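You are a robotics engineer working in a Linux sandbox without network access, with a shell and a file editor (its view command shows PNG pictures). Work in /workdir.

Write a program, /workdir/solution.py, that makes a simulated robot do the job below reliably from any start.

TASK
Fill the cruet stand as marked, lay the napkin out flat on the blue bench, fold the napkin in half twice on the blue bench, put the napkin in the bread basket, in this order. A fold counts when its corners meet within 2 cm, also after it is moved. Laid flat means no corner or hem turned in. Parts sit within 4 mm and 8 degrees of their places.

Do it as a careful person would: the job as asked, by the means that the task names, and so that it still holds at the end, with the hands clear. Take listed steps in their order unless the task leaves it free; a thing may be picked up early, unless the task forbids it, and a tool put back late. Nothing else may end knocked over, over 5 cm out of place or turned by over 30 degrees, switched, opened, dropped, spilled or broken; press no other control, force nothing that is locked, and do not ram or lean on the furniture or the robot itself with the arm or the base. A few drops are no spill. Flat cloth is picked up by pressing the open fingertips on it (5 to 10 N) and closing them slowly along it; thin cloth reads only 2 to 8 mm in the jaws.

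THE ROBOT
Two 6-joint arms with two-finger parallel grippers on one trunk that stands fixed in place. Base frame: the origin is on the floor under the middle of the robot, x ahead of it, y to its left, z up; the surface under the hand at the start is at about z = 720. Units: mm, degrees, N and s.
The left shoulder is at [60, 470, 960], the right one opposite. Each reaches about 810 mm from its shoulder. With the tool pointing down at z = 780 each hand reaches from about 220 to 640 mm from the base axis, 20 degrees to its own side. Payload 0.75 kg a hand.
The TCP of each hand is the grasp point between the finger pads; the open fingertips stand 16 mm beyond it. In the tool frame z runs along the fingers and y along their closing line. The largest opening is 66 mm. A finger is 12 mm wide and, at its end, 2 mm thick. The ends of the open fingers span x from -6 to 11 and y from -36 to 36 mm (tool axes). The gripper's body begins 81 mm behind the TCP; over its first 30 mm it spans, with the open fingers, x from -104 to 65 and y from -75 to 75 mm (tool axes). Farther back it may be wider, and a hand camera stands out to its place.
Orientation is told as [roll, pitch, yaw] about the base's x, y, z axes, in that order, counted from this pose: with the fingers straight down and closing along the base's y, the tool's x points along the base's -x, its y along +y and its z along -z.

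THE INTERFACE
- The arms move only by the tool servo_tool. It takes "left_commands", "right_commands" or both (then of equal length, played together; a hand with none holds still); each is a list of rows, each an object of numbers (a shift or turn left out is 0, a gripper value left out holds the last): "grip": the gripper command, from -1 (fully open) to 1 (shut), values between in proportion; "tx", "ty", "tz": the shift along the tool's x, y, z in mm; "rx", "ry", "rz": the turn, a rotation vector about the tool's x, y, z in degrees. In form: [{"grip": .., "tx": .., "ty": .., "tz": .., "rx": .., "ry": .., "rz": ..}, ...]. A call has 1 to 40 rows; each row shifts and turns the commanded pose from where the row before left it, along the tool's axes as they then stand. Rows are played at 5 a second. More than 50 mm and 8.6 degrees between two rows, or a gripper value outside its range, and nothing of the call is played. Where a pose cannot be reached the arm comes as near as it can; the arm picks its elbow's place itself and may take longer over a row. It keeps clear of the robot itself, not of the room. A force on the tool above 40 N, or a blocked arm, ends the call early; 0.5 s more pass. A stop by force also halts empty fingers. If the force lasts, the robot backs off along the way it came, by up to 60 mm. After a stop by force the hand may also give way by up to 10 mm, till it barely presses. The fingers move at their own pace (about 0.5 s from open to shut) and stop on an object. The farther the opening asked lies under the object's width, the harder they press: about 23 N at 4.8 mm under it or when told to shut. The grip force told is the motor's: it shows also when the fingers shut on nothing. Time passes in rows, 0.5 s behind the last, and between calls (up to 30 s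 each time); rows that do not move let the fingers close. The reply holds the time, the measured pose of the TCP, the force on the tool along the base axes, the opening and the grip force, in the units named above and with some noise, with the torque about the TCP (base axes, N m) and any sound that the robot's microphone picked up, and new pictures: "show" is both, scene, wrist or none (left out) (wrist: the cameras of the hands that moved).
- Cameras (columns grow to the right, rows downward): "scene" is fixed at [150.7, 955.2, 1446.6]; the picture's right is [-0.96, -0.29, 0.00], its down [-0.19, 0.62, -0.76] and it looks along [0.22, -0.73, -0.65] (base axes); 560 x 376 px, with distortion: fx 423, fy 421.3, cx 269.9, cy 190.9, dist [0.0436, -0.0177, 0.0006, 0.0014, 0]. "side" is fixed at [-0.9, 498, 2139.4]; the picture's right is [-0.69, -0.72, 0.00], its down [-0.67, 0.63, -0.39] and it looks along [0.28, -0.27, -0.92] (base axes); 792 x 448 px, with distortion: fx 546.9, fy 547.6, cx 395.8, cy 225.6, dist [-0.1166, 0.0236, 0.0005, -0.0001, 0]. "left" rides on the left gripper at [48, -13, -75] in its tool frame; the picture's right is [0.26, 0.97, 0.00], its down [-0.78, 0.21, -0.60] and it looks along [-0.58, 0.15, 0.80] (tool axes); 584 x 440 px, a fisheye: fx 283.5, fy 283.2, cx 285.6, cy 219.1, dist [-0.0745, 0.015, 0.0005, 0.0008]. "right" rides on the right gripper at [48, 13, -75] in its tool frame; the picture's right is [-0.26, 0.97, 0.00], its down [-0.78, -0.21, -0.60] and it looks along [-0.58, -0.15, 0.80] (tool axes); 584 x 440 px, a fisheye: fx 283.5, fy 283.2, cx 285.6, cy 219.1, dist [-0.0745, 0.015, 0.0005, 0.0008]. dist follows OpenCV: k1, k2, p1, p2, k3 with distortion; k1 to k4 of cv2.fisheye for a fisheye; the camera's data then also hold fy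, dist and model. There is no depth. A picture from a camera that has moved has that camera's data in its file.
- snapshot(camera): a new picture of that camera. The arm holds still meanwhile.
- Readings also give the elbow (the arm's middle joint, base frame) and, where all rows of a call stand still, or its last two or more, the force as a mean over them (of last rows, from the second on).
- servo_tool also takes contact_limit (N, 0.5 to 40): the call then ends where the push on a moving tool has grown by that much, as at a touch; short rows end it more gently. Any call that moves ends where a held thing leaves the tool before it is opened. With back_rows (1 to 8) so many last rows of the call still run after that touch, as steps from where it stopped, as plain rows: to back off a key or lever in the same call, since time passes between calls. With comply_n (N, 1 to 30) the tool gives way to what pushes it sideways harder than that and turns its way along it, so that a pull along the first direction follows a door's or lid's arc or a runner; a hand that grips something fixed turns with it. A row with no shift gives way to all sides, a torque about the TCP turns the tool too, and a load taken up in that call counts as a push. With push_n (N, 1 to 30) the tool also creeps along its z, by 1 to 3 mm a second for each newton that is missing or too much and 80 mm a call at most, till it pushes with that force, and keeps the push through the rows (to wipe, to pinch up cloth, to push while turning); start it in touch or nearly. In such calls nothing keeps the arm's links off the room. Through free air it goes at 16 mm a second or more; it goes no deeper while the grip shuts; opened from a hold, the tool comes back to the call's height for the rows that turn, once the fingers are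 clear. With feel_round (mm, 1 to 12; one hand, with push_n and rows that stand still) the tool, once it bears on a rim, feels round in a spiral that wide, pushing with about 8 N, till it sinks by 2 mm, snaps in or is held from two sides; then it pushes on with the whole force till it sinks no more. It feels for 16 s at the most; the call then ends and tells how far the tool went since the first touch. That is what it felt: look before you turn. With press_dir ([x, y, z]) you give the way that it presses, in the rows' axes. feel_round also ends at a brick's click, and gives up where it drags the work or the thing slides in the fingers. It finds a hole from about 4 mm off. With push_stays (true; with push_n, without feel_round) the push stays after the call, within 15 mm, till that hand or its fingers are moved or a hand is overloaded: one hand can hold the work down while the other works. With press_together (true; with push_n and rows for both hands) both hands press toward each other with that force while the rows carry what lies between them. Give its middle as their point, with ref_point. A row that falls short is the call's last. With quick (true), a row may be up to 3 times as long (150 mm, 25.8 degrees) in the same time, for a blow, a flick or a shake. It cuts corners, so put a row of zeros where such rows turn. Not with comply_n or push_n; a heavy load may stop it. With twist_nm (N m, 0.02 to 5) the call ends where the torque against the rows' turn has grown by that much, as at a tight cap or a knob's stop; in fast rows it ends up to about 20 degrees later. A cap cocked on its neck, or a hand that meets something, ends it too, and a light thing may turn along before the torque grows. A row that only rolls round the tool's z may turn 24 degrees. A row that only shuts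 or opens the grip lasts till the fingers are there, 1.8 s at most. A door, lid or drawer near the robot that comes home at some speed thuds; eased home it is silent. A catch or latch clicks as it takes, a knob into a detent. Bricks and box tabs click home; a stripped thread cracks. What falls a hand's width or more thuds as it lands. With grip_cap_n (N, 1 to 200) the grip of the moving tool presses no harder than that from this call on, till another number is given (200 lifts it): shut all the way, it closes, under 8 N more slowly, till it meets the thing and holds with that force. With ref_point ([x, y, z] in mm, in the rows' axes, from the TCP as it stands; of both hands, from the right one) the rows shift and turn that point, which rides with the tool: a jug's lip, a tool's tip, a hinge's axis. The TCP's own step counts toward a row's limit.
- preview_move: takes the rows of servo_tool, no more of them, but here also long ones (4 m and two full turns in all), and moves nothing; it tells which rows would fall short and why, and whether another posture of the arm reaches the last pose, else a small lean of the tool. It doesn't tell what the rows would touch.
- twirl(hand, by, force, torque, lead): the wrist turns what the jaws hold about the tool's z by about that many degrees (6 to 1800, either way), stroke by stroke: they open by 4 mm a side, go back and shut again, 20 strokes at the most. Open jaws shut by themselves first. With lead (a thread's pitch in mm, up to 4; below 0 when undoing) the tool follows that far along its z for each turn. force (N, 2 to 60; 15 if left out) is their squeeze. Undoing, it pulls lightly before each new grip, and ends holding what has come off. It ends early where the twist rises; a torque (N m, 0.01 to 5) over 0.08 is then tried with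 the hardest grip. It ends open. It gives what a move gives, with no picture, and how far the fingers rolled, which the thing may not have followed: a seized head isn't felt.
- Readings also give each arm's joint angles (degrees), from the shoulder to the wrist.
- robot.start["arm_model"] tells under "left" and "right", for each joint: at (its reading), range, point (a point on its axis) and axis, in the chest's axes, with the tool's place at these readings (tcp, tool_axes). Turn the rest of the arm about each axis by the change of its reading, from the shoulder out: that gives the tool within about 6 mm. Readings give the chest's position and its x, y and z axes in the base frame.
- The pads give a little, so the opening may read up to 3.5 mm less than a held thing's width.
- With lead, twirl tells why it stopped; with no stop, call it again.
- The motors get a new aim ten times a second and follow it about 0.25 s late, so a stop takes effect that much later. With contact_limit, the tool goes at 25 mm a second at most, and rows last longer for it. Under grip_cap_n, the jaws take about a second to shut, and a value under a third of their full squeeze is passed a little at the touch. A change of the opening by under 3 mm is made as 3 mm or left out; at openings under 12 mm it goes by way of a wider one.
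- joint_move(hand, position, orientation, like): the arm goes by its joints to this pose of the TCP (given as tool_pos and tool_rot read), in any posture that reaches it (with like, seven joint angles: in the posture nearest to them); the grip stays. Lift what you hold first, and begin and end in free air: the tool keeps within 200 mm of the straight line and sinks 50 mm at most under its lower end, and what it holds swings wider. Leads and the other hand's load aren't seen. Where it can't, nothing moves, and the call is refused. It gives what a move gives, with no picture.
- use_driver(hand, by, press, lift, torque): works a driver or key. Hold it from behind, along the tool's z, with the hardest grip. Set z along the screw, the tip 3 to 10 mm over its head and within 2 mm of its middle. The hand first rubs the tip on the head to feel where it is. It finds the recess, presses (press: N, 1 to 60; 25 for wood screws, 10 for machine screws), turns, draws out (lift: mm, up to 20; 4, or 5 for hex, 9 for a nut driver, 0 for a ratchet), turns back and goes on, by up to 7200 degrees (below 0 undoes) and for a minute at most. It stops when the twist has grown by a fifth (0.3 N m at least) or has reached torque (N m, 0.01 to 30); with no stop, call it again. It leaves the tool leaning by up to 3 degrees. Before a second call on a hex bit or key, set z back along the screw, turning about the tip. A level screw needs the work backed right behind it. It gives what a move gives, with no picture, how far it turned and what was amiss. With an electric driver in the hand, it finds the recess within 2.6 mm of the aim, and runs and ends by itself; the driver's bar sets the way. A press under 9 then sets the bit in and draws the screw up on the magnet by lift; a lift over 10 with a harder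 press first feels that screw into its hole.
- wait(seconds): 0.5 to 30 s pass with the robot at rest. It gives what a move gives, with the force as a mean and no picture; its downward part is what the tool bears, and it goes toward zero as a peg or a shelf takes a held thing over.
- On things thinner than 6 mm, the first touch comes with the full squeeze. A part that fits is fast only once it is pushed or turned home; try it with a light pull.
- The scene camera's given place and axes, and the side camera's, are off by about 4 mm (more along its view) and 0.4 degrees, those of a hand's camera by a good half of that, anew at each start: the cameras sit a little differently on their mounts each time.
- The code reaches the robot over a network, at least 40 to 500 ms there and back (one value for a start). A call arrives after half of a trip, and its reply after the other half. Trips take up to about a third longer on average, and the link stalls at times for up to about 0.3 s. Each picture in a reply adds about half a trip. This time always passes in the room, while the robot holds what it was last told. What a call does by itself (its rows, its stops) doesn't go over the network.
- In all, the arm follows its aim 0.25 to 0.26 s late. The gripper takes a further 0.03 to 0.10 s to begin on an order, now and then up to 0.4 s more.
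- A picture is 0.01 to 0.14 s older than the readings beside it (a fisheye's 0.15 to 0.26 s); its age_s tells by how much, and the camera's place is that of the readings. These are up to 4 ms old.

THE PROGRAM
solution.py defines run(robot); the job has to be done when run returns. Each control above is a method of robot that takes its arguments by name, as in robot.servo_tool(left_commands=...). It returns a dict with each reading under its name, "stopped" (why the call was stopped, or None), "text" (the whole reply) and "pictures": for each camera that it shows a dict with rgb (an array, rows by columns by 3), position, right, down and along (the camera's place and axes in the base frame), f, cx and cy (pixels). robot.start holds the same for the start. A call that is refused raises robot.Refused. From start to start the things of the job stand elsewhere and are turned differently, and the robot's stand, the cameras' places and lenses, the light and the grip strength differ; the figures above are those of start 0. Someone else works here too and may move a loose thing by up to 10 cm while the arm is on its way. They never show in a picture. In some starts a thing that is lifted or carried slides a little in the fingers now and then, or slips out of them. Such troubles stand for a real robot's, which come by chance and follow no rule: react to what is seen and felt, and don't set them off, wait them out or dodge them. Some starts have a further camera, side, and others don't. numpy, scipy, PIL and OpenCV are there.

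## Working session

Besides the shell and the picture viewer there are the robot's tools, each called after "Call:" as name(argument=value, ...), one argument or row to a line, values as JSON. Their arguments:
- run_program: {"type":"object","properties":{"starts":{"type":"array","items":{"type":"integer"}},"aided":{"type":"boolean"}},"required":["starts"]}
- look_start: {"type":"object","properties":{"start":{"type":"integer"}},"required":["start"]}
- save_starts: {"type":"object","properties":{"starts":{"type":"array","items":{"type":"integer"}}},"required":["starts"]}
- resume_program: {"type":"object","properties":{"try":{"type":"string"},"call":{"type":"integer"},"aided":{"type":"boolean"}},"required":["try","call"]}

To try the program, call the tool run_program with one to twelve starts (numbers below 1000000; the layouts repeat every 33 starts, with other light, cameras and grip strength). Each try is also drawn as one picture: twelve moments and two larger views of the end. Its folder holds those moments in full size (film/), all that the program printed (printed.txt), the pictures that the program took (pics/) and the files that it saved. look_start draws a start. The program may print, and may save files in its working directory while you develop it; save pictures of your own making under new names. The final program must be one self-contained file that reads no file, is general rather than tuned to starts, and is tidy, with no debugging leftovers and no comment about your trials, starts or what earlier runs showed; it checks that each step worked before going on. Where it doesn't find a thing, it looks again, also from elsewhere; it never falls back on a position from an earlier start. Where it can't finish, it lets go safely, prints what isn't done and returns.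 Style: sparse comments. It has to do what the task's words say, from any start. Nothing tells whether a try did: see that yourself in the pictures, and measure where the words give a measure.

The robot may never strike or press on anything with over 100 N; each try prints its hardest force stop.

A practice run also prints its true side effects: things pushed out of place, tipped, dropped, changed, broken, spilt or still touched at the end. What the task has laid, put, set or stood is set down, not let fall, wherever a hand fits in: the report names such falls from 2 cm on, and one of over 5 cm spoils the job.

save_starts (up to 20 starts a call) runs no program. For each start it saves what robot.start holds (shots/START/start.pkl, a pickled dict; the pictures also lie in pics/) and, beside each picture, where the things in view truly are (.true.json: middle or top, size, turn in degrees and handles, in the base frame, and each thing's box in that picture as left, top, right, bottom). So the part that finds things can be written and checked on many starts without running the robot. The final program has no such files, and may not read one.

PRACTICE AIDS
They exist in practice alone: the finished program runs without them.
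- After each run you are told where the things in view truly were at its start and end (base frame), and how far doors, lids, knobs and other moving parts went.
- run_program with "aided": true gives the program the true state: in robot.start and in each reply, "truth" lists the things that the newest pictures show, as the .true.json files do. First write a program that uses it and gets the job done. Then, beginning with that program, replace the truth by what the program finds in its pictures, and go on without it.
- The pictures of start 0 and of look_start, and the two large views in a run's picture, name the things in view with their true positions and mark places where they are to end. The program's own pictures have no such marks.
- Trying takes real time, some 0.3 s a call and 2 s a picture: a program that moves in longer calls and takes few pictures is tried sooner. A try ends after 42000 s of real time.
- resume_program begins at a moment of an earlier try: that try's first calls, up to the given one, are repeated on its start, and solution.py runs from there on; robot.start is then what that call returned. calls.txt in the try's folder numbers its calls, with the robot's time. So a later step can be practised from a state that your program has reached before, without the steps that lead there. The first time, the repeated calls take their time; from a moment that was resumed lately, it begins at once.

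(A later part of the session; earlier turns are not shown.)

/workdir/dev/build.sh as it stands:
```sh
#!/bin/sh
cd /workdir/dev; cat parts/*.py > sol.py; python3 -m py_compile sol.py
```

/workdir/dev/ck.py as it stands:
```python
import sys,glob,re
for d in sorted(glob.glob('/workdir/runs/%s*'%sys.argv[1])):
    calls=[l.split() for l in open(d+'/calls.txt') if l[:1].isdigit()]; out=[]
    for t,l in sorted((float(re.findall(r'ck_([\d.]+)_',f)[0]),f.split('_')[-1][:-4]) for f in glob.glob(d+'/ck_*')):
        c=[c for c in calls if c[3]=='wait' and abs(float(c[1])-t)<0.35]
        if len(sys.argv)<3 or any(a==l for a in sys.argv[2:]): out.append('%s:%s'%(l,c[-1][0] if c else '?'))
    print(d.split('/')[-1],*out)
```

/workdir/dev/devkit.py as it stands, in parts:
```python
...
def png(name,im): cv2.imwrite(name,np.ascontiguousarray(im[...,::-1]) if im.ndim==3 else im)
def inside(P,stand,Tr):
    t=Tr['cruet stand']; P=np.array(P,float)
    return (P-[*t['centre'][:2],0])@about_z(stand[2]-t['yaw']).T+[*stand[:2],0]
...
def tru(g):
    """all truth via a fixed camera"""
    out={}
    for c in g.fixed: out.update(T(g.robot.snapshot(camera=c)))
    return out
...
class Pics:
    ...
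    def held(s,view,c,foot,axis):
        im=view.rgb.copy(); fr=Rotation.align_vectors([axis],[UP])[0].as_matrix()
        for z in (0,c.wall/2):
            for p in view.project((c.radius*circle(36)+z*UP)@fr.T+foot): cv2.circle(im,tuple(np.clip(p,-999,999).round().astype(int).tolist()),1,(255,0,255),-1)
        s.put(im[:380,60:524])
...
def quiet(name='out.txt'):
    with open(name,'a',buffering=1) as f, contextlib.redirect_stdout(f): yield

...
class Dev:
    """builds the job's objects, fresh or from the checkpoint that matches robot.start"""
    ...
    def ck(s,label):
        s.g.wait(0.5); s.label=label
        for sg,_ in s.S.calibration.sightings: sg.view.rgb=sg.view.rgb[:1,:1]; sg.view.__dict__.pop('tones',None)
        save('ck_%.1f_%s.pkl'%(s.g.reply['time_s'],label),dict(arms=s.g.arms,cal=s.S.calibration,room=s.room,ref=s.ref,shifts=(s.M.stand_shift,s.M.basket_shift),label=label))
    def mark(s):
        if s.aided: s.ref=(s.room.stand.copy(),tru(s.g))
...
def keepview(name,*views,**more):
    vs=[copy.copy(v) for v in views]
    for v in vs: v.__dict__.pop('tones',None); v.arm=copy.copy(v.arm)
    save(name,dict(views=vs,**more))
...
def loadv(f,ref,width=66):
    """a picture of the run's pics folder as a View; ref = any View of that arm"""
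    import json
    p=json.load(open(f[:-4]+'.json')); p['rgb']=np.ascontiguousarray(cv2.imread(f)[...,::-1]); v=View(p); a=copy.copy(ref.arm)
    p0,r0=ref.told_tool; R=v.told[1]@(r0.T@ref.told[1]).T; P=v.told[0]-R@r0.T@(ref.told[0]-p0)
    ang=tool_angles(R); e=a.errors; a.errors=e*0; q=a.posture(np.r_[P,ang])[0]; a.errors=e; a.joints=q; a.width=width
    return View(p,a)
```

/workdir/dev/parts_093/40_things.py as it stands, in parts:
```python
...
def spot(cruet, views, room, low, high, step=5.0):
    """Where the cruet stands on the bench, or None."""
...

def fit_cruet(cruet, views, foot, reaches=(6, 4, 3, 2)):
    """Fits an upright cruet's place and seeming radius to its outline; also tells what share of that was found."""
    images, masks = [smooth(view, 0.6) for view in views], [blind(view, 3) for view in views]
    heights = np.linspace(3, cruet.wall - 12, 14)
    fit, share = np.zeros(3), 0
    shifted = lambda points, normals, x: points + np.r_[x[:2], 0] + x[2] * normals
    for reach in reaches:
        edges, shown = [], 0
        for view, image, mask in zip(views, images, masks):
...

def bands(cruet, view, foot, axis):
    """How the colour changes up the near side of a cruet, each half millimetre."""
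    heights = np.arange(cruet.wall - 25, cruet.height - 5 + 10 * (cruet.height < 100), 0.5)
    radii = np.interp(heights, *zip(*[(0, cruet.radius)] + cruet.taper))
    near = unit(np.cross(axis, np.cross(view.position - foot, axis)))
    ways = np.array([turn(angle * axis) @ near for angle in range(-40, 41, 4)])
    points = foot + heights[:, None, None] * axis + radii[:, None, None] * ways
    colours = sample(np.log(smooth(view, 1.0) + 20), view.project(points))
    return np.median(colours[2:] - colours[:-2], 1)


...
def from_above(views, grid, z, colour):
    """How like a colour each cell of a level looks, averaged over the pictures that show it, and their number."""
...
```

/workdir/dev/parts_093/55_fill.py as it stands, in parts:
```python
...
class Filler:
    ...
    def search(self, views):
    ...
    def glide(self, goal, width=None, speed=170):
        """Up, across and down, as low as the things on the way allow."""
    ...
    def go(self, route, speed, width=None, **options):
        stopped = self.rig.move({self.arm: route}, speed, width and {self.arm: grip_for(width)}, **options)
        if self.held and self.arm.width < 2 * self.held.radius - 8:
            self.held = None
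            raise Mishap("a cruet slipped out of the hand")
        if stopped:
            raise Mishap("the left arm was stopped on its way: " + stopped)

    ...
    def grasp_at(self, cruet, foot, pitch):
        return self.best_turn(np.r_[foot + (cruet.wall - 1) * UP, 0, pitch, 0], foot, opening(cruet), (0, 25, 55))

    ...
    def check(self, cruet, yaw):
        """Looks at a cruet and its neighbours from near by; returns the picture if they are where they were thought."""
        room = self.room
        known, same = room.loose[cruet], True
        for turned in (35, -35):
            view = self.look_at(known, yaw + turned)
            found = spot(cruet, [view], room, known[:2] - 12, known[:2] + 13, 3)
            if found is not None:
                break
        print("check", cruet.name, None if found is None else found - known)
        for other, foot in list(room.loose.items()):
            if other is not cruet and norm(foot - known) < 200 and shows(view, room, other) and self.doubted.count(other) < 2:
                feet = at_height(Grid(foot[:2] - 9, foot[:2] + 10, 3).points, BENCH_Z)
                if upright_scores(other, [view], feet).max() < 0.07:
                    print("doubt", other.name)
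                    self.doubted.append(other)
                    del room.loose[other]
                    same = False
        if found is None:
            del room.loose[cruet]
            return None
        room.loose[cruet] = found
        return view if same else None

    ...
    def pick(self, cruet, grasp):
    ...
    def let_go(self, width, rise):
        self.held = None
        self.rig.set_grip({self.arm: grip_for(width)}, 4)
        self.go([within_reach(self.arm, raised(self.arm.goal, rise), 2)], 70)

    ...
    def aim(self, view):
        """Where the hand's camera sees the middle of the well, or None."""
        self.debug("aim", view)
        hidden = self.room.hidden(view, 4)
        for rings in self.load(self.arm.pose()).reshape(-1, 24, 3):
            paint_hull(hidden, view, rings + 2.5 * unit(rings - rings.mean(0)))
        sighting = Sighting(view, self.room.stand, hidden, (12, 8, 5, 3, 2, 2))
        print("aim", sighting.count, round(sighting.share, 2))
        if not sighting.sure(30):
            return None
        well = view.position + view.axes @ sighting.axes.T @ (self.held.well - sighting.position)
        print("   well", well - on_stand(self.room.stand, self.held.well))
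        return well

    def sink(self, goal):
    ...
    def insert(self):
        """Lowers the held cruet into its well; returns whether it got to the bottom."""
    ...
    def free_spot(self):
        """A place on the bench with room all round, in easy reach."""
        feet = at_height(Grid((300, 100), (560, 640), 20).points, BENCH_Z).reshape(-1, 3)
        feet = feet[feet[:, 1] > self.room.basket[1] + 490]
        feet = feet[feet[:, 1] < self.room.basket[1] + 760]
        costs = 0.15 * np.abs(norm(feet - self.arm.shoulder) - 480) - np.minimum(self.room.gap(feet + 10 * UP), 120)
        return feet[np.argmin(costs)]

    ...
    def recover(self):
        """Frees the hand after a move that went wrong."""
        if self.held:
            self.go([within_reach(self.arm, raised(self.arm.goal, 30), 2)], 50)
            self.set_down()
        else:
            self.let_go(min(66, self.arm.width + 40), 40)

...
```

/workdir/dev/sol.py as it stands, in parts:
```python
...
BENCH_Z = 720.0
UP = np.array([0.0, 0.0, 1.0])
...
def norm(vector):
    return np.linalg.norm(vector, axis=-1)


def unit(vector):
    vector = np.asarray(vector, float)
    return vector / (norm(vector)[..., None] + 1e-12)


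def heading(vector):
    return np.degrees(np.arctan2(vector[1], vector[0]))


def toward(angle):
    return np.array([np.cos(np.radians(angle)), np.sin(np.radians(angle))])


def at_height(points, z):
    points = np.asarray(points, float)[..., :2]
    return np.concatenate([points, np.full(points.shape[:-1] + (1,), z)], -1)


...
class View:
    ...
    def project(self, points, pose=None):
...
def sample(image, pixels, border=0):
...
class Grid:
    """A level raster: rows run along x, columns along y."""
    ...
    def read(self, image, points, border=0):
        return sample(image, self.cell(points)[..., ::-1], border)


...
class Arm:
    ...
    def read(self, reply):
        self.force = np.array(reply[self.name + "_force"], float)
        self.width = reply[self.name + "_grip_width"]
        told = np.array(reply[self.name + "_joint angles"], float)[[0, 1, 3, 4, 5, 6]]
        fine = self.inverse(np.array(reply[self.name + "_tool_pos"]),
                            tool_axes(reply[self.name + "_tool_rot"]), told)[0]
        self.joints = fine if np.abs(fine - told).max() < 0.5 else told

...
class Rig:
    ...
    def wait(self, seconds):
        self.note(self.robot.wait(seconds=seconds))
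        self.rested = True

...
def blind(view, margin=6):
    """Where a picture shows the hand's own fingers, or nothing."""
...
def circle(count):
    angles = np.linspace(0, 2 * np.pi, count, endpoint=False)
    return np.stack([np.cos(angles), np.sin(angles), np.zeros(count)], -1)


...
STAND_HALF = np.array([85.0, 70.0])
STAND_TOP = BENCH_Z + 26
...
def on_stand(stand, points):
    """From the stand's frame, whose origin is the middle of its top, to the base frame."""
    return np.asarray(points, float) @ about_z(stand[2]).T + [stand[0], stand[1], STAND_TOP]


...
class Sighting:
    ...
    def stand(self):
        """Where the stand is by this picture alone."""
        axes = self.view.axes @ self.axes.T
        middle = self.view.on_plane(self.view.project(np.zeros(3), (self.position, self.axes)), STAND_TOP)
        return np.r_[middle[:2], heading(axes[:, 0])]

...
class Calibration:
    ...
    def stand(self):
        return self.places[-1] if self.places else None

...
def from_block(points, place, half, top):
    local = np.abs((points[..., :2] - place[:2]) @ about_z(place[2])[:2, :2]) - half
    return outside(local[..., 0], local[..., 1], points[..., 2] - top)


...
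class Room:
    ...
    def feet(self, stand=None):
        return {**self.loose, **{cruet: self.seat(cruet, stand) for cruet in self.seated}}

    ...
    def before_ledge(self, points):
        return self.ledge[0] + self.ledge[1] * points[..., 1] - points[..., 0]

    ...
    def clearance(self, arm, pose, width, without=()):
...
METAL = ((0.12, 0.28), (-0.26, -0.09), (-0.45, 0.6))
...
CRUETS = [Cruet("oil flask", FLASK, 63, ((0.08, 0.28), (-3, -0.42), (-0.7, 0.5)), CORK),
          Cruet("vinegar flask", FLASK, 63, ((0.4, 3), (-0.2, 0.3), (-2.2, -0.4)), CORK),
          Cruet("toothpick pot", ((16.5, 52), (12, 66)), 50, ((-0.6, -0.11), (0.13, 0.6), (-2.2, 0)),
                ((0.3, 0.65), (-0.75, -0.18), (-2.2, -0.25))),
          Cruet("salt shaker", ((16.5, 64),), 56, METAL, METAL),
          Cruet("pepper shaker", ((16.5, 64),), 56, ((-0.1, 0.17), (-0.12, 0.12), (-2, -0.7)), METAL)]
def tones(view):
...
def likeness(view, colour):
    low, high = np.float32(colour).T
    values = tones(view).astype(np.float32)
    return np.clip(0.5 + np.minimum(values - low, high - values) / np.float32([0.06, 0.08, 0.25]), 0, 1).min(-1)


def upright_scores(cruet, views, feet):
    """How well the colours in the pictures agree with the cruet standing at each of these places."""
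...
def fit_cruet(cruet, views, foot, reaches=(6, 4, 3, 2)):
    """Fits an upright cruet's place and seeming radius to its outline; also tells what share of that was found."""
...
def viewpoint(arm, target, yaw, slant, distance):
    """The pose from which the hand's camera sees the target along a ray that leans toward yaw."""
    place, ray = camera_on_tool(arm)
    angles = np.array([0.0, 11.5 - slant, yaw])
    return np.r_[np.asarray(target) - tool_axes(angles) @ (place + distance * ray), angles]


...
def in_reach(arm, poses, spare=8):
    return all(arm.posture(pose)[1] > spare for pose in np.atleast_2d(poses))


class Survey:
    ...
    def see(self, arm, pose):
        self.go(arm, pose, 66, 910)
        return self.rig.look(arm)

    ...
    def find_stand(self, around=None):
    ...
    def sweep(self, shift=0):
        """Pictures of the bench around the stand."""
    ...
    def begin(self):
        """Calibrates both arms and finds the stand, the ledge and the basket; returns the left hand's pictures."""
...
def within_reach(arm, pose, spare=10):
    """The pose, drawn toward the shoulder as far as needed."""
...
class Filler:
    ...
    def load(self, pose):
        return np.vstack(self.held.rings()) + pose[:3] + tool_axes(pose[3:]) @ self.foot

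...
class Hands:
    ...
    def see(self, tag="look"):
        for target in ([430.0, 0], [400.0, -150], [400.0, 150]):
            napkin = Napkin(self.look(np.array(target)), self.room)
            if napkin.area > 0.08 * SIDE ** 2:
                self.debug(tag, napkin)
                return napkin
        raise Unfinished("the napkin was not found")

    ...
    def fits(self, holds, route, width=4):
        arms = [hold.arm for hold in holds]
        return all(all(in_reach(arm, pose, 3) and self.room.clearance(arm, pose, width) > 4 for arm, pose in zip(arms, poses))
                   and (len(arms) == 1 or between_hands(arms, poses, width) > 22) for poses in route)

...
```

```bash
cd /workdir/dev && cat > i1.py <<'E'
from devkit import *
d=pickle.load(open('/workdir/runs/093_start24/empty.pkl','rb')); ref=d['views'][0]; room=d['room']; c=CRUETS[4]
out=[]
for f in ('534','538'):
    v=loadv('/workdir/runs/093_start24/pics/%s_left.png'%f,ref)
    known=np.array([614.8,286.5,720]); feet=at_height(Grid(known[:2]-24,known[:2]+25,3).points,720)
    s=upright_scores(c,[v],feet); cell=np.unravel_index(s.argmax(),s.shape); print(f,s.max(),feet[cell],fit_cruet(c,[v],feet[cell]),fit_cruet(c,[v],known),norm(v.position-known))
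    x,y=v.project(known+30*UP).astype(int); cr=lambda im:cv2.resize(im[y-40:y+40,x-40:x+40],(320,320),interpolation=cv2.INTER_NEAREST)
    g=lambda m:np.repeat((m*255).astype(np.uint8)[...,None],3,2)
    out.append(np.hstack([cr(v.rgb),cr(g(likeness(v,c.body))),cr(g(likeness(v,METAL)))]))
    np.set_printoptions(precision=2); print(tones(v).astype(float)[y-20:y+14:3,x+1].T)
png('o.png',np.vstack(out))
E
python3 i1.py
```

```text
534 0.005257075823608933 [608.8 292.5 720. ] (array([614.9, 287.7, 720. ]), np.float64(0.9090909090909091)) (array([615.1, 287.7, 720. ]), np.float64(0.8636363636363636)) 275.76229236537955
[[ 0.07  0.11  0.19  0.22  0.17  0.08  0.11  0.15  0.16  0.16  0.23  0.23]
 [-0.02 -0.06 -0.18 -0.21 -0.14 -0.04 -0.05 -0.1  -0.13 -0.13 -0.19 -0.21]
 [-0.53 -0.53  0.42  0.36  0.15 -0.09 -0.05  0.13  0.46  0.54 -0.01 -0.22]]
538 0.10860860111116077 [626.8 289.5 720. ] (array([623.04, 290.77, 720.  ]), np.float64(0.5227272727272727)) (array([616.57, 288.34, 720.  ]), np.float64(0.9318181818181818)) 273.17030996665346
[[ 0.04  0.05  0.06  0.06  0.07  0.11  0.17  0.16  0.15  0.21  0.25  0.31]
 [-0.02 -0.03 -0.02 -0.04 -0.04 -0.06 -0.12 -0.13 -0.14 -0.18 -0.22 -0.29]
 [-0.4  -0.39 -0.4  -0.43 -0.26  0.03  0.11  0.4   0.57  0.29  0.04 -0.46]]
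```

View /workdir/dev/o.png

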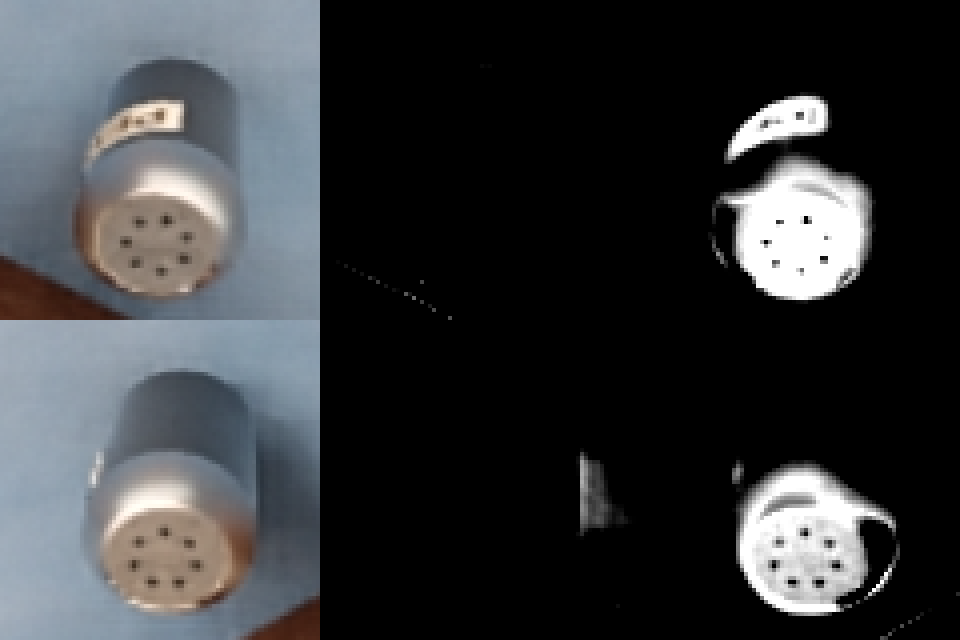

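```bash
cd /workdir/dev && python3 - <<'E'
import re
p='parts/55_fill.py'; s=open(p).read()
s=s.replace("""            found = spot(cruet, [view], room, known[:2] - 12, known[:2] + 13, 3)
            if found is not None:""","""            found = confirm(cruet, view, room, known)
            if found is not None:""")
s=s.replace("""                feet = at_height(Grid(foot[:2] - 9, foot[:2] + 10, 3).points, BENCH_Z)
                if upright_scores(other, [view], feet).max() < 0.07:
""","""                feet = at_height(Grid(foot[:2] - 9, foot[:2] + 10, 3).points, BENCH_Z)
                if upright_scores(other, [view], feet).max() < 0.07 and confirm(other, view, room, foot) is None:
""")
s=s.replace("""        well = view.position + view.axes @ sighting.axes.T @ (self.held.well - sighting.position)
        print("   well", well - on_stand(self.room.stand, self.held.well))
        return well
""","""        ray = view.axes @ sighting.axes.T @ (self.held.well - sighting.position)
        depth = STAND_TOP - view.position[2]
        print("   well", view.position + ray - on_stand(self.room.stand, self.held.well))
        return view.position + ray * np.clip(ray[2], depth - 2.5, depth + 2.5) / ray[2]
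""")
open(p,'w').write(s)
p='parts/40_things.py'; s=open(p).read()
s=s.replace('''def fit_cruet(''','''def confirm(cruet, view, room, known):
    """Where the cruet stands, if its colours or its outline show near its known place."""
    found = spot(cruet, [view], room, known[:2] - 12, known[:2] + 13, 3)
    if found is None:
        foot, share = fit_cruet(cruet, [view], known)
        return foot if share > 0.75 and norm(foot - known) < 7 else None
    return found


def fit_cruet(''',1)
open(p,'w').write(s)
E
sh build.sh; cat > x_t.py <<'E'
from devkit import *
def topple(D):
    g,S,F=D.g,D.S,D.F; room=D.room; a=g.left; rng=np.random.default_rng(int(abs(room.stand[2])*10))
    for c in CRUETS:
        if c not in room.loose: continue
        sp,grasp=F.grasp_at(c,room.loose[c],-20)
        if sp<2: continue
        F.debug=lambda *a:None
        try:
            if not F.pick(c,grasp): continue
            foot=F.free_spot()+np.r_[rng.uniform(-30,30,2),0]
            for _ in range(20):
                yaw=heading(foot-a.shoulder)+rng.uniform(-150,150); up=np.r_[foot+130*UP,0,-20,yaw]; tl=np.r_[foot+(c.wall+8)*UP,0,30,yaw]
                if in_reach(a,[up,tl],5) and room.clearance(a,tl,66)>5: break
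            F.glide(up); F.go([np.r_[up[:3],tl[3:]],tl],100); F.let_go(66,110)
            room.loose[c]=foot+np.r_[-20*toward(yaw),0]
        except Mishap as m: print(m); F.recover()
def run(robot):
    D=Dev(robot); g,S,F=D.g,D.S,D.F; room=D.room
    with quiet():
        V=S.begin(); D.mark(); F.search(V); topple(D); g.wait(3)
        room.loose={}; V=[S.find_stand()]+S.sweep(0)+S.sweep(-60); Tr=tru(g); near={}
        for c in CRUETS:
            if c.name not in Tr: continue
            e=Tr[c.name]; p=inside(e['centre'],*D.ref); print(c.name,p,e)
            near[c.name]=[S.see(g.left,within_reach(g.left,viewpoint(g.left,p,heading(p-g.left.shoulder)+y,20,280))) for y in (35,-35)]
        keepview('lying.pkl',*V,*sum(near.values(),[]),room=room,T=Tr,ref=D.ref,names=list(near)); D.ck('toppled')
E
cat > ../solution.py <<'E'
import sys; sys.path.insert(0,'/workdir/dev')
import x_t
def run(robot): x_t.run(robot)
E
```

```text
(no output)
```

Call:
run_program(
  starts=[24,25,19,28],
  aided=true,
)

```text
start 24: the program ran to its end; ended at 289 s after 211 calls; force stops 0; side effects: none; picture: runs/100_start24/film.png
truly, at the start (base frame, mm): cruet stand middle [310.0, 429.0, 798.0], turned -79.0 degrees; oil flask middle [583.0, 368.0, 783.0], turned -14.0 degrees; vinegar flask middle [528.0, 151.0, 783.0], turned 104.0 degrees; salt shaker middle [390.0, 596.0, 752.0], turned -174.0 degrees; pepper shaker middle [608.0, 289.0, 752.0], turned -12.0 degrees; toothpick pot middle [489.0, 459.0, 753.0], turned 44.0 degrees; napkin middle [383.0, 70.0, 743.0], its own corners [[336.0, 69.0, 721.0], [389.0, -36.0, 723.0], [382.0, 27.0, 774.0], [378.0, 215.0, 721.0]], 21% lying open; blue bench top [390.0, 110.0, 720.0], turned -90.0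 degrees; bread basket top [305.0, -210.0, 726.0], turned -90.0 degrees; bread basket middle [305.0, -210.0, 735.0], turned -90.0 degrees
truly, at the end (base frame, mm): cruet stand middle [310.0, 429.0, 798.0], turned -79.0 degrees; oil flask middle [483.0, 274.0, 745.0], turned 170.0 degrees; vinegar flask middle [387.0, 243.0, 745.0], turned -20.0 degrees; salt shaker middle [524.0, 512.0, 737.0], turned -113.0 degrees; pepper shaker middle [516.0, 396.0, 737.0], turned 59.0 degrees; toothpick pot middle [409.0, 466.0, 753.0], turned 50.0 degrees; napkin middle [383.0, 70.0, 743.0], its own corners [[336.0, 69.0, 721.0], [389.0, -36.0, 723.0], [382.0, 27.0, 774.0], [378.0, 215.0, 721.0]], 21% lying open; blue bench top [390.0, 110.0, 720.0], turned -90.0 degrees; bread basket top [305.0, -210.0, 726.0], turned -90.0 degrees; leaflet middle [769.0, 122.0, 903.0], turned -89.0 degrees

start 25: the program ran to its end; ended at 305 s after 226 calls; force stops 0; side effects: none; picture: runs/100_start25/film.png
truly, at the start (base frame, mm): cruet stand middle [235.0, 291.0, 798.0], turned -98.0 degrees; oil flask middle [522.0, 340.0, 783.0], turned -96.0 degrees; vinegar flask middle [394.0, 320.0, 783.0], turned 91.0 degrees; salt shaker middle [391.0, 450.0, 752.0], turned -144.0 degrees; pepper shaker middle [560.0, 130.0, 752.0], turned 76.0 degrees; toothpick pot middle [538.0, 219.0, 753.0], turned -83.0 degrees; napkin middle [336.0, -31.0, 740.0], its own corners [[283.0, 10.0, 721.0], [321.0, -122.0, 722.0], [381.0, -7.0, 741.0], [367.0, 107.0, 723.0]], 22% lying open; blue bench top [390.0, 10.0, 720.0], turned -90.0 degrees; bread basket top [305.0, -310.0, 726.0], turned -90.0 degrees; bread basket middle [305.0, -310.0, 735.0], turned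 -90.0 degrees
truly, at the end (base frame, mm): cruet stand middle [235.0, 291.0, 798.0], turned -98.0 degrees; oil flask middle [524.0, 423.0, 745.0], turned -178.0 degrees; vinegar flask middle [413.0, 348.0, 745.0], turned -164.0 degrees; salt shaker middle [403.0, 448.0, 737.0], turned 46.0 degrees; pepper shaker middle [518.0, 203.0, 737.0], turned -69.0 degrees; toothpick pot middle [500.0, 288.0, 737.0], turned 9.0 degrees; napkin middle [336.0, -31.0, 740.0], its own corners [[283.0, 10.0, 721.0], [321.0, -122.0, 722.0], [381.0, -7.0, 741.0], [367.0, 107.0, 723.0]], 22% lying open; blue bench top [390.0, 10.0, 720.0], turned -90.0 degrees; bread basket top [305.0, -310.0, 726.0], turned -90.0 degrees; leaflet middle [764.0, 6.0, 903.0], turned -90.0 degrees; bread basket middle [305.0, -310.0, 735.0], turned -90.0 degrees

start 19: the program ran to its end; ended at 352 s after 220 calls; force stops 0; side effects: none; picture: runs/100_start19/film.png
truly, at the start (base frame, mm): cruet stand middle [349.0, 347.0, 798.0], turned -80.0 degrees; oil flask middle [497.0, 317.0, 783.0], turned 88.0 degrees; vinegar flask middle [393.0, 496.0, 783.0], turned -89.0 degrees; salt shaker middle [644.0, 333.0, 752.0], turned 19.0 degrees; pepper shaker middle [484.0, 395.0, 752.0], turned 97.0 degrees; toothpick pot middle [613.0, 201.0, 753.0], turned -147.0 degrees; napkin middle [455.0, 41.0, 738.0], its own corners [[403.0, 72.0, 721.0], [436.0, -52.0, 721.0], [521.0, 89.0, 754.0], [468.0, 168.0, 721.0]], 22% lying open; blue bench top [440.0, 60.0, 720.0], turned -90.0 degrees; bread basket top [355.0, -260.0, 726.0], turned -90.0 degrees; bread basket middle [355.0, -260.0, 735.0], turned -90.0 degrees
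truly, at the end (base frame, mm): cruet stand middle [349.0, 347.0, 798.0], turned -80.0 degrees; oil flask middle [627.0, 238.0, 745.0], turned 173.0 degrees; vinegar flask middle [565.0, 513.0, 745.0], turned -76.0 degrees; salt shaker middle [478.0, 256.0, 737.0], turned -31.0 degrees; pepper shaker middle [540.0, 377.0, 737.0], turned 150.0 degrees; toothpick pot middle [434.0, 493.0, 737.0], turned 29.0 degrees; napkin middle [455.0, 41.0, 738.0], its own corners [[403.0, 72.0, 721.0], [436.0, -52.0, 721.0], [521.0, 89.0, 754.0], [468.0, 168.0, 721.0]], 22% lying open; blue bench top [440.0, 60.0, 720.0], turned -90.0 degrees; bread basket top [355.0, -260.0, 726.0], turned -90.0 degrees; leaflet middle [825.0, 113.0, 903.0], turned -91.0 degrees; bread basket middle [355.0, -260.0, 735.0], turned -90.0 degrees

start 28: the program ran to its end; ended at 324 s after 224 calls; force stops 0; side effects: none; picture: runs/100_start28/film.png
truly, at the start (base frame, mm): cruet stand middle [354.0, 301.0, 798.0], turned -97.0 degrees; oil flask middle [558.0, 267.0, 783.0], turned -153.0 degrees; vinegar flask middle [645.0, 178.0, 783.0], turned 109.0 degrees; salt shaker middle [535.0, 351.0, 752.0], turned 8.0 degrees; pepper shaker middle [256.0, 459.0, 752.0], turned 34.0 degrees; toothpick pot middle [394.0, 464.0, 753.0], turned 126.0 degrees; napkin middle [430.0, 45.0, 741.0], its own corners [[373.0, 85.0, 721.0], [404.0, -48.0, 723.0], [408.0, 27.0, 777.0], [475.0, 161.0, 721.0]], 22% lying open; blue bench top [440.0, 60.0, 720.0], turned -90.0 degrees; bread basket top [355.0, -260.0, 726.0], turned -90.0 degrees; bread basket middle [355.0, -260.0, 735.0], turned -90.0 degrees
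truly, at the end (base frame, mm): cruet stand middle [354.0, 301.0, 798.0], turned -97.0 degrees; oil flask middle [534.0, 450.0, 745.0], turned 168.0 degrees; vinegar flask middle [499.0, 266.0, 745.0], turned -150.0 degrees; salt shaker middle [480.0, 344.0, 737.0], turned 46.0 degrees; pepper shaker middle [278.0, 481.0, 737.0], turned 84.0 degrees; toothpick pot middle [382.0, 517.0, 737.0], turned -150.0 degrees; napkin middle [430.0, 45.0, 741.0], its own corners [[373.0, 85.0, 721.0], [404.0, -48.0, 723.0], [408.0, 27.0, 777.0], [475.0, 161.0, 721.0]], 22% lying open; blue bench top [440.0, 60.0, 720.0], turned -90.0 degrees; bread basket top [355.0, -260.0, 726.0], turned -90.0 degrees; bread basket middle [355.0, -260.0, 735.0], turned -90.0 degrees
```

```bash
cd /workdir/dev; python3 ck.py 100; tail -5 ../runs/100_start25/out.txt; cat > i2.py <<'E'
from devkit import *
rows=[]
for r in (25,28):
    d=pickle.load(open('/workdir/runs/100_start%d/lying.pkl'%r,'rb')); V=d['views']
    for j in (0,1):
        row=[]
        for k,n in enumerate(d['names']):
            v=V[9+2*k+j]; p=inside(d['T'][n]['centre'],*d['ref']); x,y=v.project(p).astype(int); h=70 if 'flask' in n else 45
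            im=cv2.copyMakeBorder(v.rgb,100,100,100,100,0)
            row.append(cv2.resize(im[y+100-h:y+100+h,x+100-h:x+100+h],(260,260),interpolation=cv2.INTER_CUBIC))
        rows.append(np.hstack(row))
png('o.png',np.vstack(rows))
E
python3 i2.py
```

```text
100_start19 toppled:220
100_start24 toppled:211
100_start25 toppled:226
100_start28 toppled:224
oil flask [527.7 421.7 745. ] {'name': 'oil flask', 'centre': [524.0, 423.0, 745.0], 'size': [50.0, 50.0, 126.0], 'yaw': -178.0, 'tilt': 90, 'foot_top_z': [711.0, 779.0]}
vinegar flask [416.6 346.9 745. ] {'name': 'vinegar flask', 'centre': [413.0, 348.0, 745.0], 'size': [50.0, 50.0, 126.0], 'yaw': -164.0, 'tilt': 90, 'foot_top_z': [711.0, 779.0]}
toothpick pot [503.5 286.7 737. ] {'name': 'toothpick pot', 'centre': [500.0, 288.0, 737.0], 'size': [34.0, 34.0, 67.0], 'yaw': 9.0, 'tilt': 90, 'foot_top_z': [716.0, 758.0]}
salt shaker [406.7 446.9 737. ] {'name': 'salt shaker', 'centre': [403.0, 448.0, 737.0], 'size': [34.0, 34.0, 64.0], 'yaw': 46.0, 'tilt': 90, 'foot_top_z': [719.0, 755.0]}
pepper shaker [521.3 201.7 737. ] {'name': 'pepper shaker', 'centre': [518.0, 203.0, 737.0], 'size': [34.0, 34.0, 64.0], 'yaw': -69.0, 'tilt': 90, 'foot_top_z': [714.0, 760.0]}
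```

View /workdir/dev/o.png

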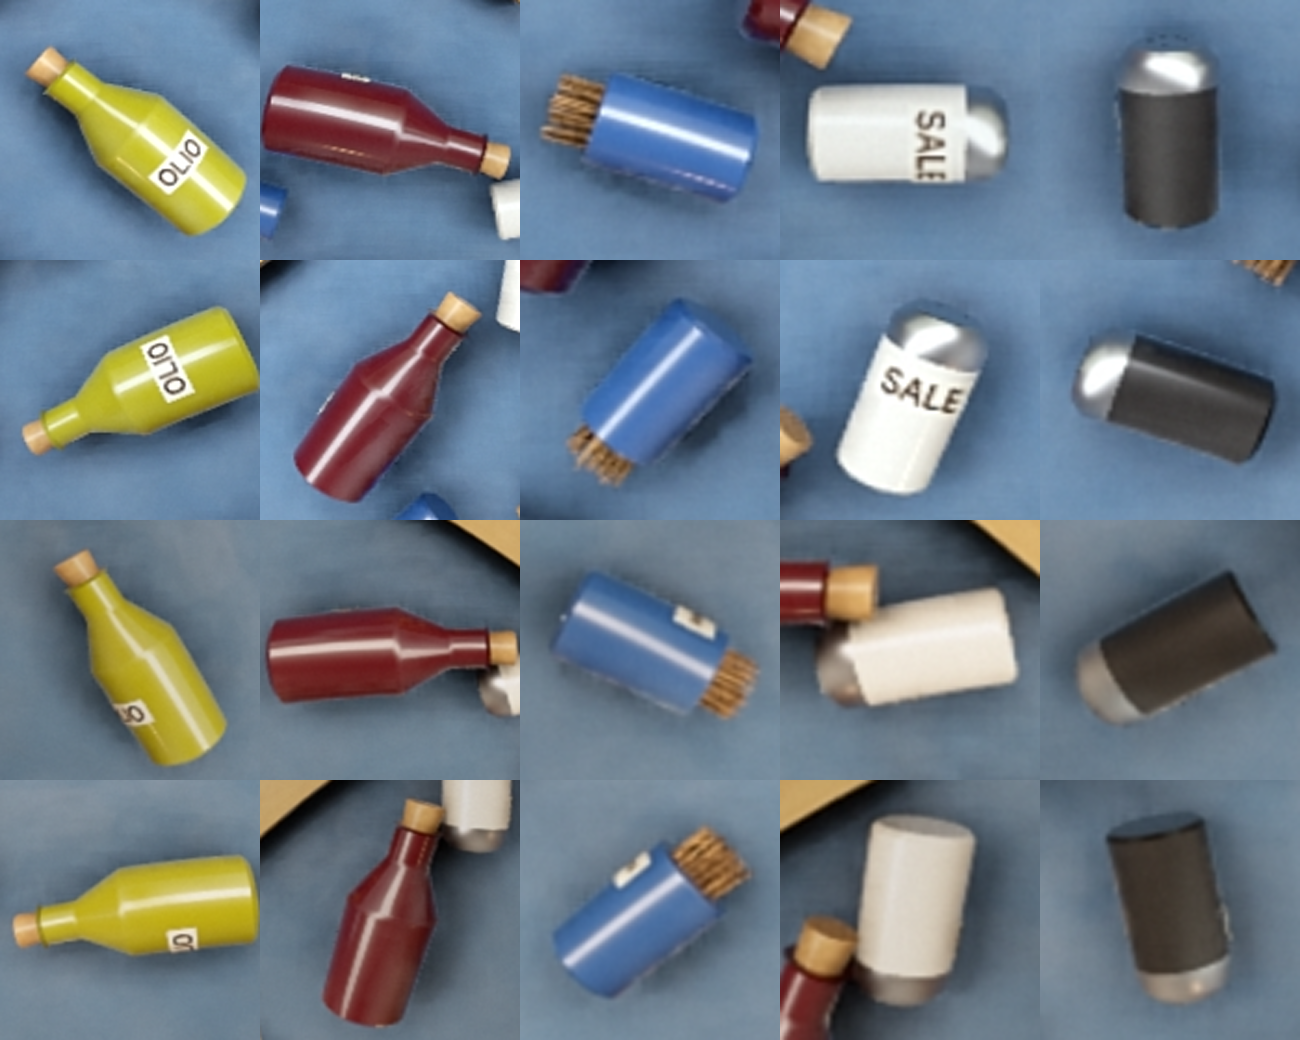

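```bash
cd /workdir/dev && python3 - <<'E'
p='parts/40_things.py'; s=open(p).read()
s=s.replace('''def bands(cruet''','''def pose_scores(cruet, views, feet, axes):
    """For any feet and axes: whether the pictures show its colour on the body and not around it, and a cap."""
    radius, cap_radius, total, count = cruet.radius, 10.0, 0, 0
    for view in views:
        eye = unit(view.position - feet)
        side, slant = unit(np.cross(axes, eye)), np.abs(np.sum(eye * axes, -1, keepdims=True))
        near, ahead = np.cross(side, axes), np.cross(eye, side)
        at = lambda z, r, a: feet + z * axes + r * (a * side + np.sqrt(1 - a * a) * near)
        body = [at(z, radius, a) for z in np.linspace(4, cruet.wall - 9, 4) for a in (-0.75, 0, 0.75)]
        around = [at(z, radius + 4, a) for z in (6, 25, 44) for a in (-1, 1)]
        around += [feet - (radius * slant + 4) * ahead + a * side for a in (-8, 0, 8)]
        cap = [at(cruet.height - z, cap_radius, a) for z in (4, 9) for a in (-0.5, 0.5)]
        beyond = [feet + cruet.height * axes + (cap_radius * slant + 8) * ahead]
        pixels = view.project(np.array(body + around + cap + beyond))
        own, tone = sample(likeness(view, cruet.body), pixels[:21]), sample(tones(view).astype(np.float32), pixels)
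        unlike = lambda other: np.minimum(norm((tone[21:25] - other) / [0.2, 0.25, 0.5]), 1)
        capped = np.minimum(unlike(np.median(tone[:12], 0)), unlike(tone[25])).mean(0)
        weight = (sample(blind(view), pixels, 1).max(0) == 0) * np.minimum(1, (400 / norm(view.position - feet)) ** 2)
        total += weight * np.maximum(own[:12].mean(0) - own[12:].mean(0), 0) * (0.2 + 0.8 * capped)
        count += weight
    return total / (count + 0.1 * np.sqrt(len(views)))


def spot_lying(cruet, views, room, low, high):
    """The foot and the axis of the cruet where it seems to lie on its side, and how well that fits."""
    grid = Grid(low, high, 5.0)
    middles = at_height(grid.points, BENCH_Z + cruet.radius)
    likely = from_above(views, grid, BENCH_Z + cruet.radius, cruet.body)[0]
    likely *= (room.before_ledge(middles) > 8) & (from_block(middles, room.stand, STAND_HALF, STAND_TOP) > 8)
    likely = cv2.blur(likely, (5, 5)) - cv2.blur(likely, (21, 21))
    middles = middles.reshape(-1, 3)[np.argsort(-likely.ravel())[:300]]
    headings = np.arange(0, 360, 15.0)
    for _ in range(2):
        axes = at_height(toward(headings).T, 0)
        scores = pose_scores(cruet, views, middles[:, None] - cruet.wall / 2 * axes, axes)
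        place, way = np.unravel_index(np.argmax(scores), scores.shape)
        weights = np.maximum(scores - 0.93 * scores.max(), 0) + 1e-12
        weights *= (norm(middles - middles[place]) < 12)[:, None] * (axes @ axes[way] > 0.9)
        middle, axis = weights.sum(1) @ middles / weights.sum(), unit(weights.sum(0) @ axes)
        middles = middle + at_height(Grid((-9, -9), (9.1, 9.1), 1.5).points, 0).reshape(-1, 3)
        headings = heading(axis) + np.r_[-15:16:3, 165:196:3]
    return middle - cruet.wall / 2 * axis, axis, scores.max()


def bands(cruet''',1)
open(p,'w').write(s)
E
sh build.sh; cat > i3.py <<'E'
from devkit import *
import time
rows=[]
for r in (24,25,19,28):
    d=pickle.load(open('/workdir/runs/100_start%d/lying.pkl'%r,'rb')); V=d['views']; room=d['room']; row=[]
    for k,n in enumerate(d['names']):
        c=CRUETS[k]; p=inside(d['T'][n]['centre'],*d['ref']); t0=time.time()
        lo,hi=(170, room.stand[1] - 470), (800, room.stand[1] + 470)
        f,a,s=spot_lying(c,V[:9],room,lo,hi); t1=time.time()-t0
        up=spot(c,V[:9],room,lo,hi); su=None if up is None else round(float(pose_scores(c,V[:9],up,UP)),2)
        N=V[9+2*k:11+2*k]; m=f+c.wall/2*a
        f2,a2,s2=spot_lying(c,N,room,m[:2]-60,m[:2]+60)
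        e=lambda f,a:((f+a*c.height/2-p)[:2]@np.array([a[:2],toward(heading(a)+90)]).T).round(0)
        print(r,n[:4],d['T'][n]['tilt'],'far',e(f,a),round(heading(a)),round(s,2),'up',su,'near',e(f2,a2),round(heading(a2)),round(s2,2),'%.1fs'%t1)
        v=N[0]; im=v.rgb.copy(); cv2.arrowedLine(im,tuple(v.project(f2).astype(int).tolist()),tuple(v.project(f2+a2*c.height).astype(int).tolist()),(0,255,0),1)
        x,y=v.project(p).astype(int); h=70 if 'flask' in n else 45; im=cv2.copyMakeBorder(im,100,100,100,100,0)
        row.append(cv2.resize(im[y+100-h:y+100+h,x+100-h:x+100+h],(180,180),interpolation=cv2.INTER_CUBIC))
    rows.append(np.hstack(row))
png('o.png',np.vstack(rows))
E
python3 i3.py
```

```text
24 oil  90 far [-1.  1.] -101 0.62 up None near [-0.  1.] -100 0.5 1.4s
24 vine 90 far [-5. -2.] -108 0.45 up None near [-0.  6.] -108 0.53 1.1s
24 toot 0 far [17. -3.] 164 0.32 up 0.43 near [ 5. -8.] -176 0.26 1.1s
24 salt 90 far [ 3. -0.] -23 0.67 up 0.02 near [ 3. -0.] -25 0.55 1.1s
24 pepp 90 far [ 331. -146.] 177 0.38 up 0.08 near [-379.   82.] -3 0.0 1.2s
25 oil  90 far [1. 1.] -90 0.56 up None near [ 1. -1.] -89 0.62 1.3s
25 vine 90 far [ 0. -3.] 106 0.83 up None near [ 1. -2.] 106 0.93 1.1s
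25 toot 90 far [ 0. -9.] -78 0.51 up None near [0. 3.] -82 0.57 1.1s
25 salt 90 far [ 7. -6.] -93 0.43 up 0.22 near [ 2. -3.] 132 0.57 1.2s
25 pepp 90 far [ 348. -158.] 173 0.51 up None near [-383.  121.] -3 0.0 1.2s
19 oil  90 far [-1.  1.] -99 0.79 up None near [ 1. -0.] -98 0.9 1.3s
19 vine 90 far [-1.  1.] 13 0.72 up 0.62 near [ 0. -1.] 13 0.81 1.2s
19 toot 90 far [-2.  2.] 118 0.43 up 0.25 near [ 0. -0.] 123 0.35 1.2s
19 salt 90 far [1. 1.] -117 0.68 up 0.06 near [2. 1.] -117 0.75 1.2s
19 pepp 90 far [388. -59.] 163 0.4 up None near [-410.   88.] -3 0.0 1.2s
28 oil  90 far [2. 1.] -103 0.82 up None near [ 0. -0.] -103 0.81 1.3s
28 vine 90 far [ 3. -1.] 121 0.79 up None near [ 3. -0.] 121 0.92 1.2s
28 toot 90 far [-0.  3.] 124 0.48 up None near [ 0. -3.] 119 0.53 1.2s
28 salt 90 far [ 1. -0.] -42 0.82 up 0.1 near [1. 1.] -41 0.8 1.2s
28 pepp 90 far [105.  14.] 146 0.43 up 0.25 near [ 97. -35.] 169 0.44 1.2s
```

View /workdir/dev/o.png

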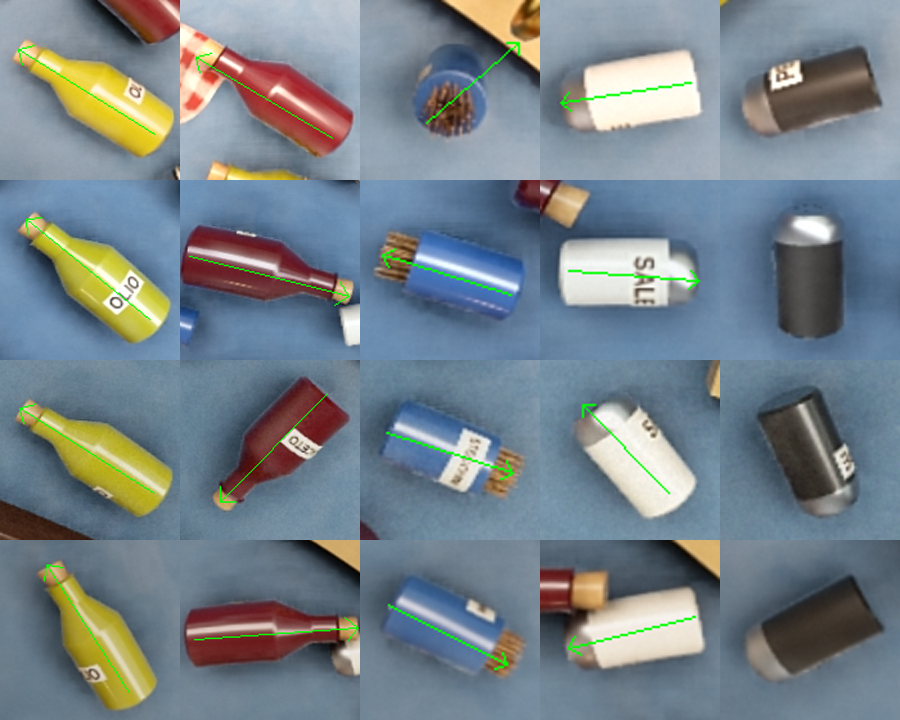

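```bash
cd /workdir/dev && cat > i4.py <<'E'
from devkit import *
np.set_printoptions(precision=2)
for k in (4,2):
  for r in (24,25,19,28):
    d=pickle.load(open('/workdir/runs/100_start%d/lying.pkl'%r,'rb')); V=d['views']; n=d['names'][k]; p=inside(d['T'][n]['centre'],*d['ref']); vals=[]
    for v in V[:9]+V[9+2*k:11+2*k]:
        px=v.project(p+np.vstack([circle(12)*8,circle(6)*3]))
        if sample(blind(v),px,1).max()==0: vals.append(np.median(sample(tones(v).astype(np.float32),px),0))
    vals=np.array(vals); print(n[:4],r,vals.min(0),np.median(vals,0),vals.max(0))
E
python3 i4.py
```

```text
pepp 24 [ 0.26 -0.27 -0.75] [ 0.29 -0.25 -0.61] [ 0.3  -0.23 -0.42]
pepp 25 [ 0.24 -0.22 -0.71] [ 0.26 -0.21 -0.66] [ 0.27 -0.19 -0.6 ]
pepp 19 [ 0.21 -0.21 -0.69] [ 0.22 -0.17 -0.29] [ 0.24 -0.16  0.04]
pepp 28 [ 0.24 -0.24 -0.85] [ 0.25 -0.21 -0.6 ] [ 0.27 -0.2  -0.45]
toot 24 [ 0.01 -0.14 -0.31] [ 0.11  0.08 -0.26] [ 0.37  0.11 -0.2 ]
toot 25 [-0.1   0.09 -0.13] [-0.03  0.14 -0.05] [0.01 0.18 0.03]
toot 19 [ 0.13 -0.15  0.31] [ 0.16 -0.09  0.35] [ 0.2  -0.05  0.38]
toot 28 [-0.09  0.08 -0.1 ] [-0.02  0.12 -0.  ] [0.01 0.17 0.07]
```

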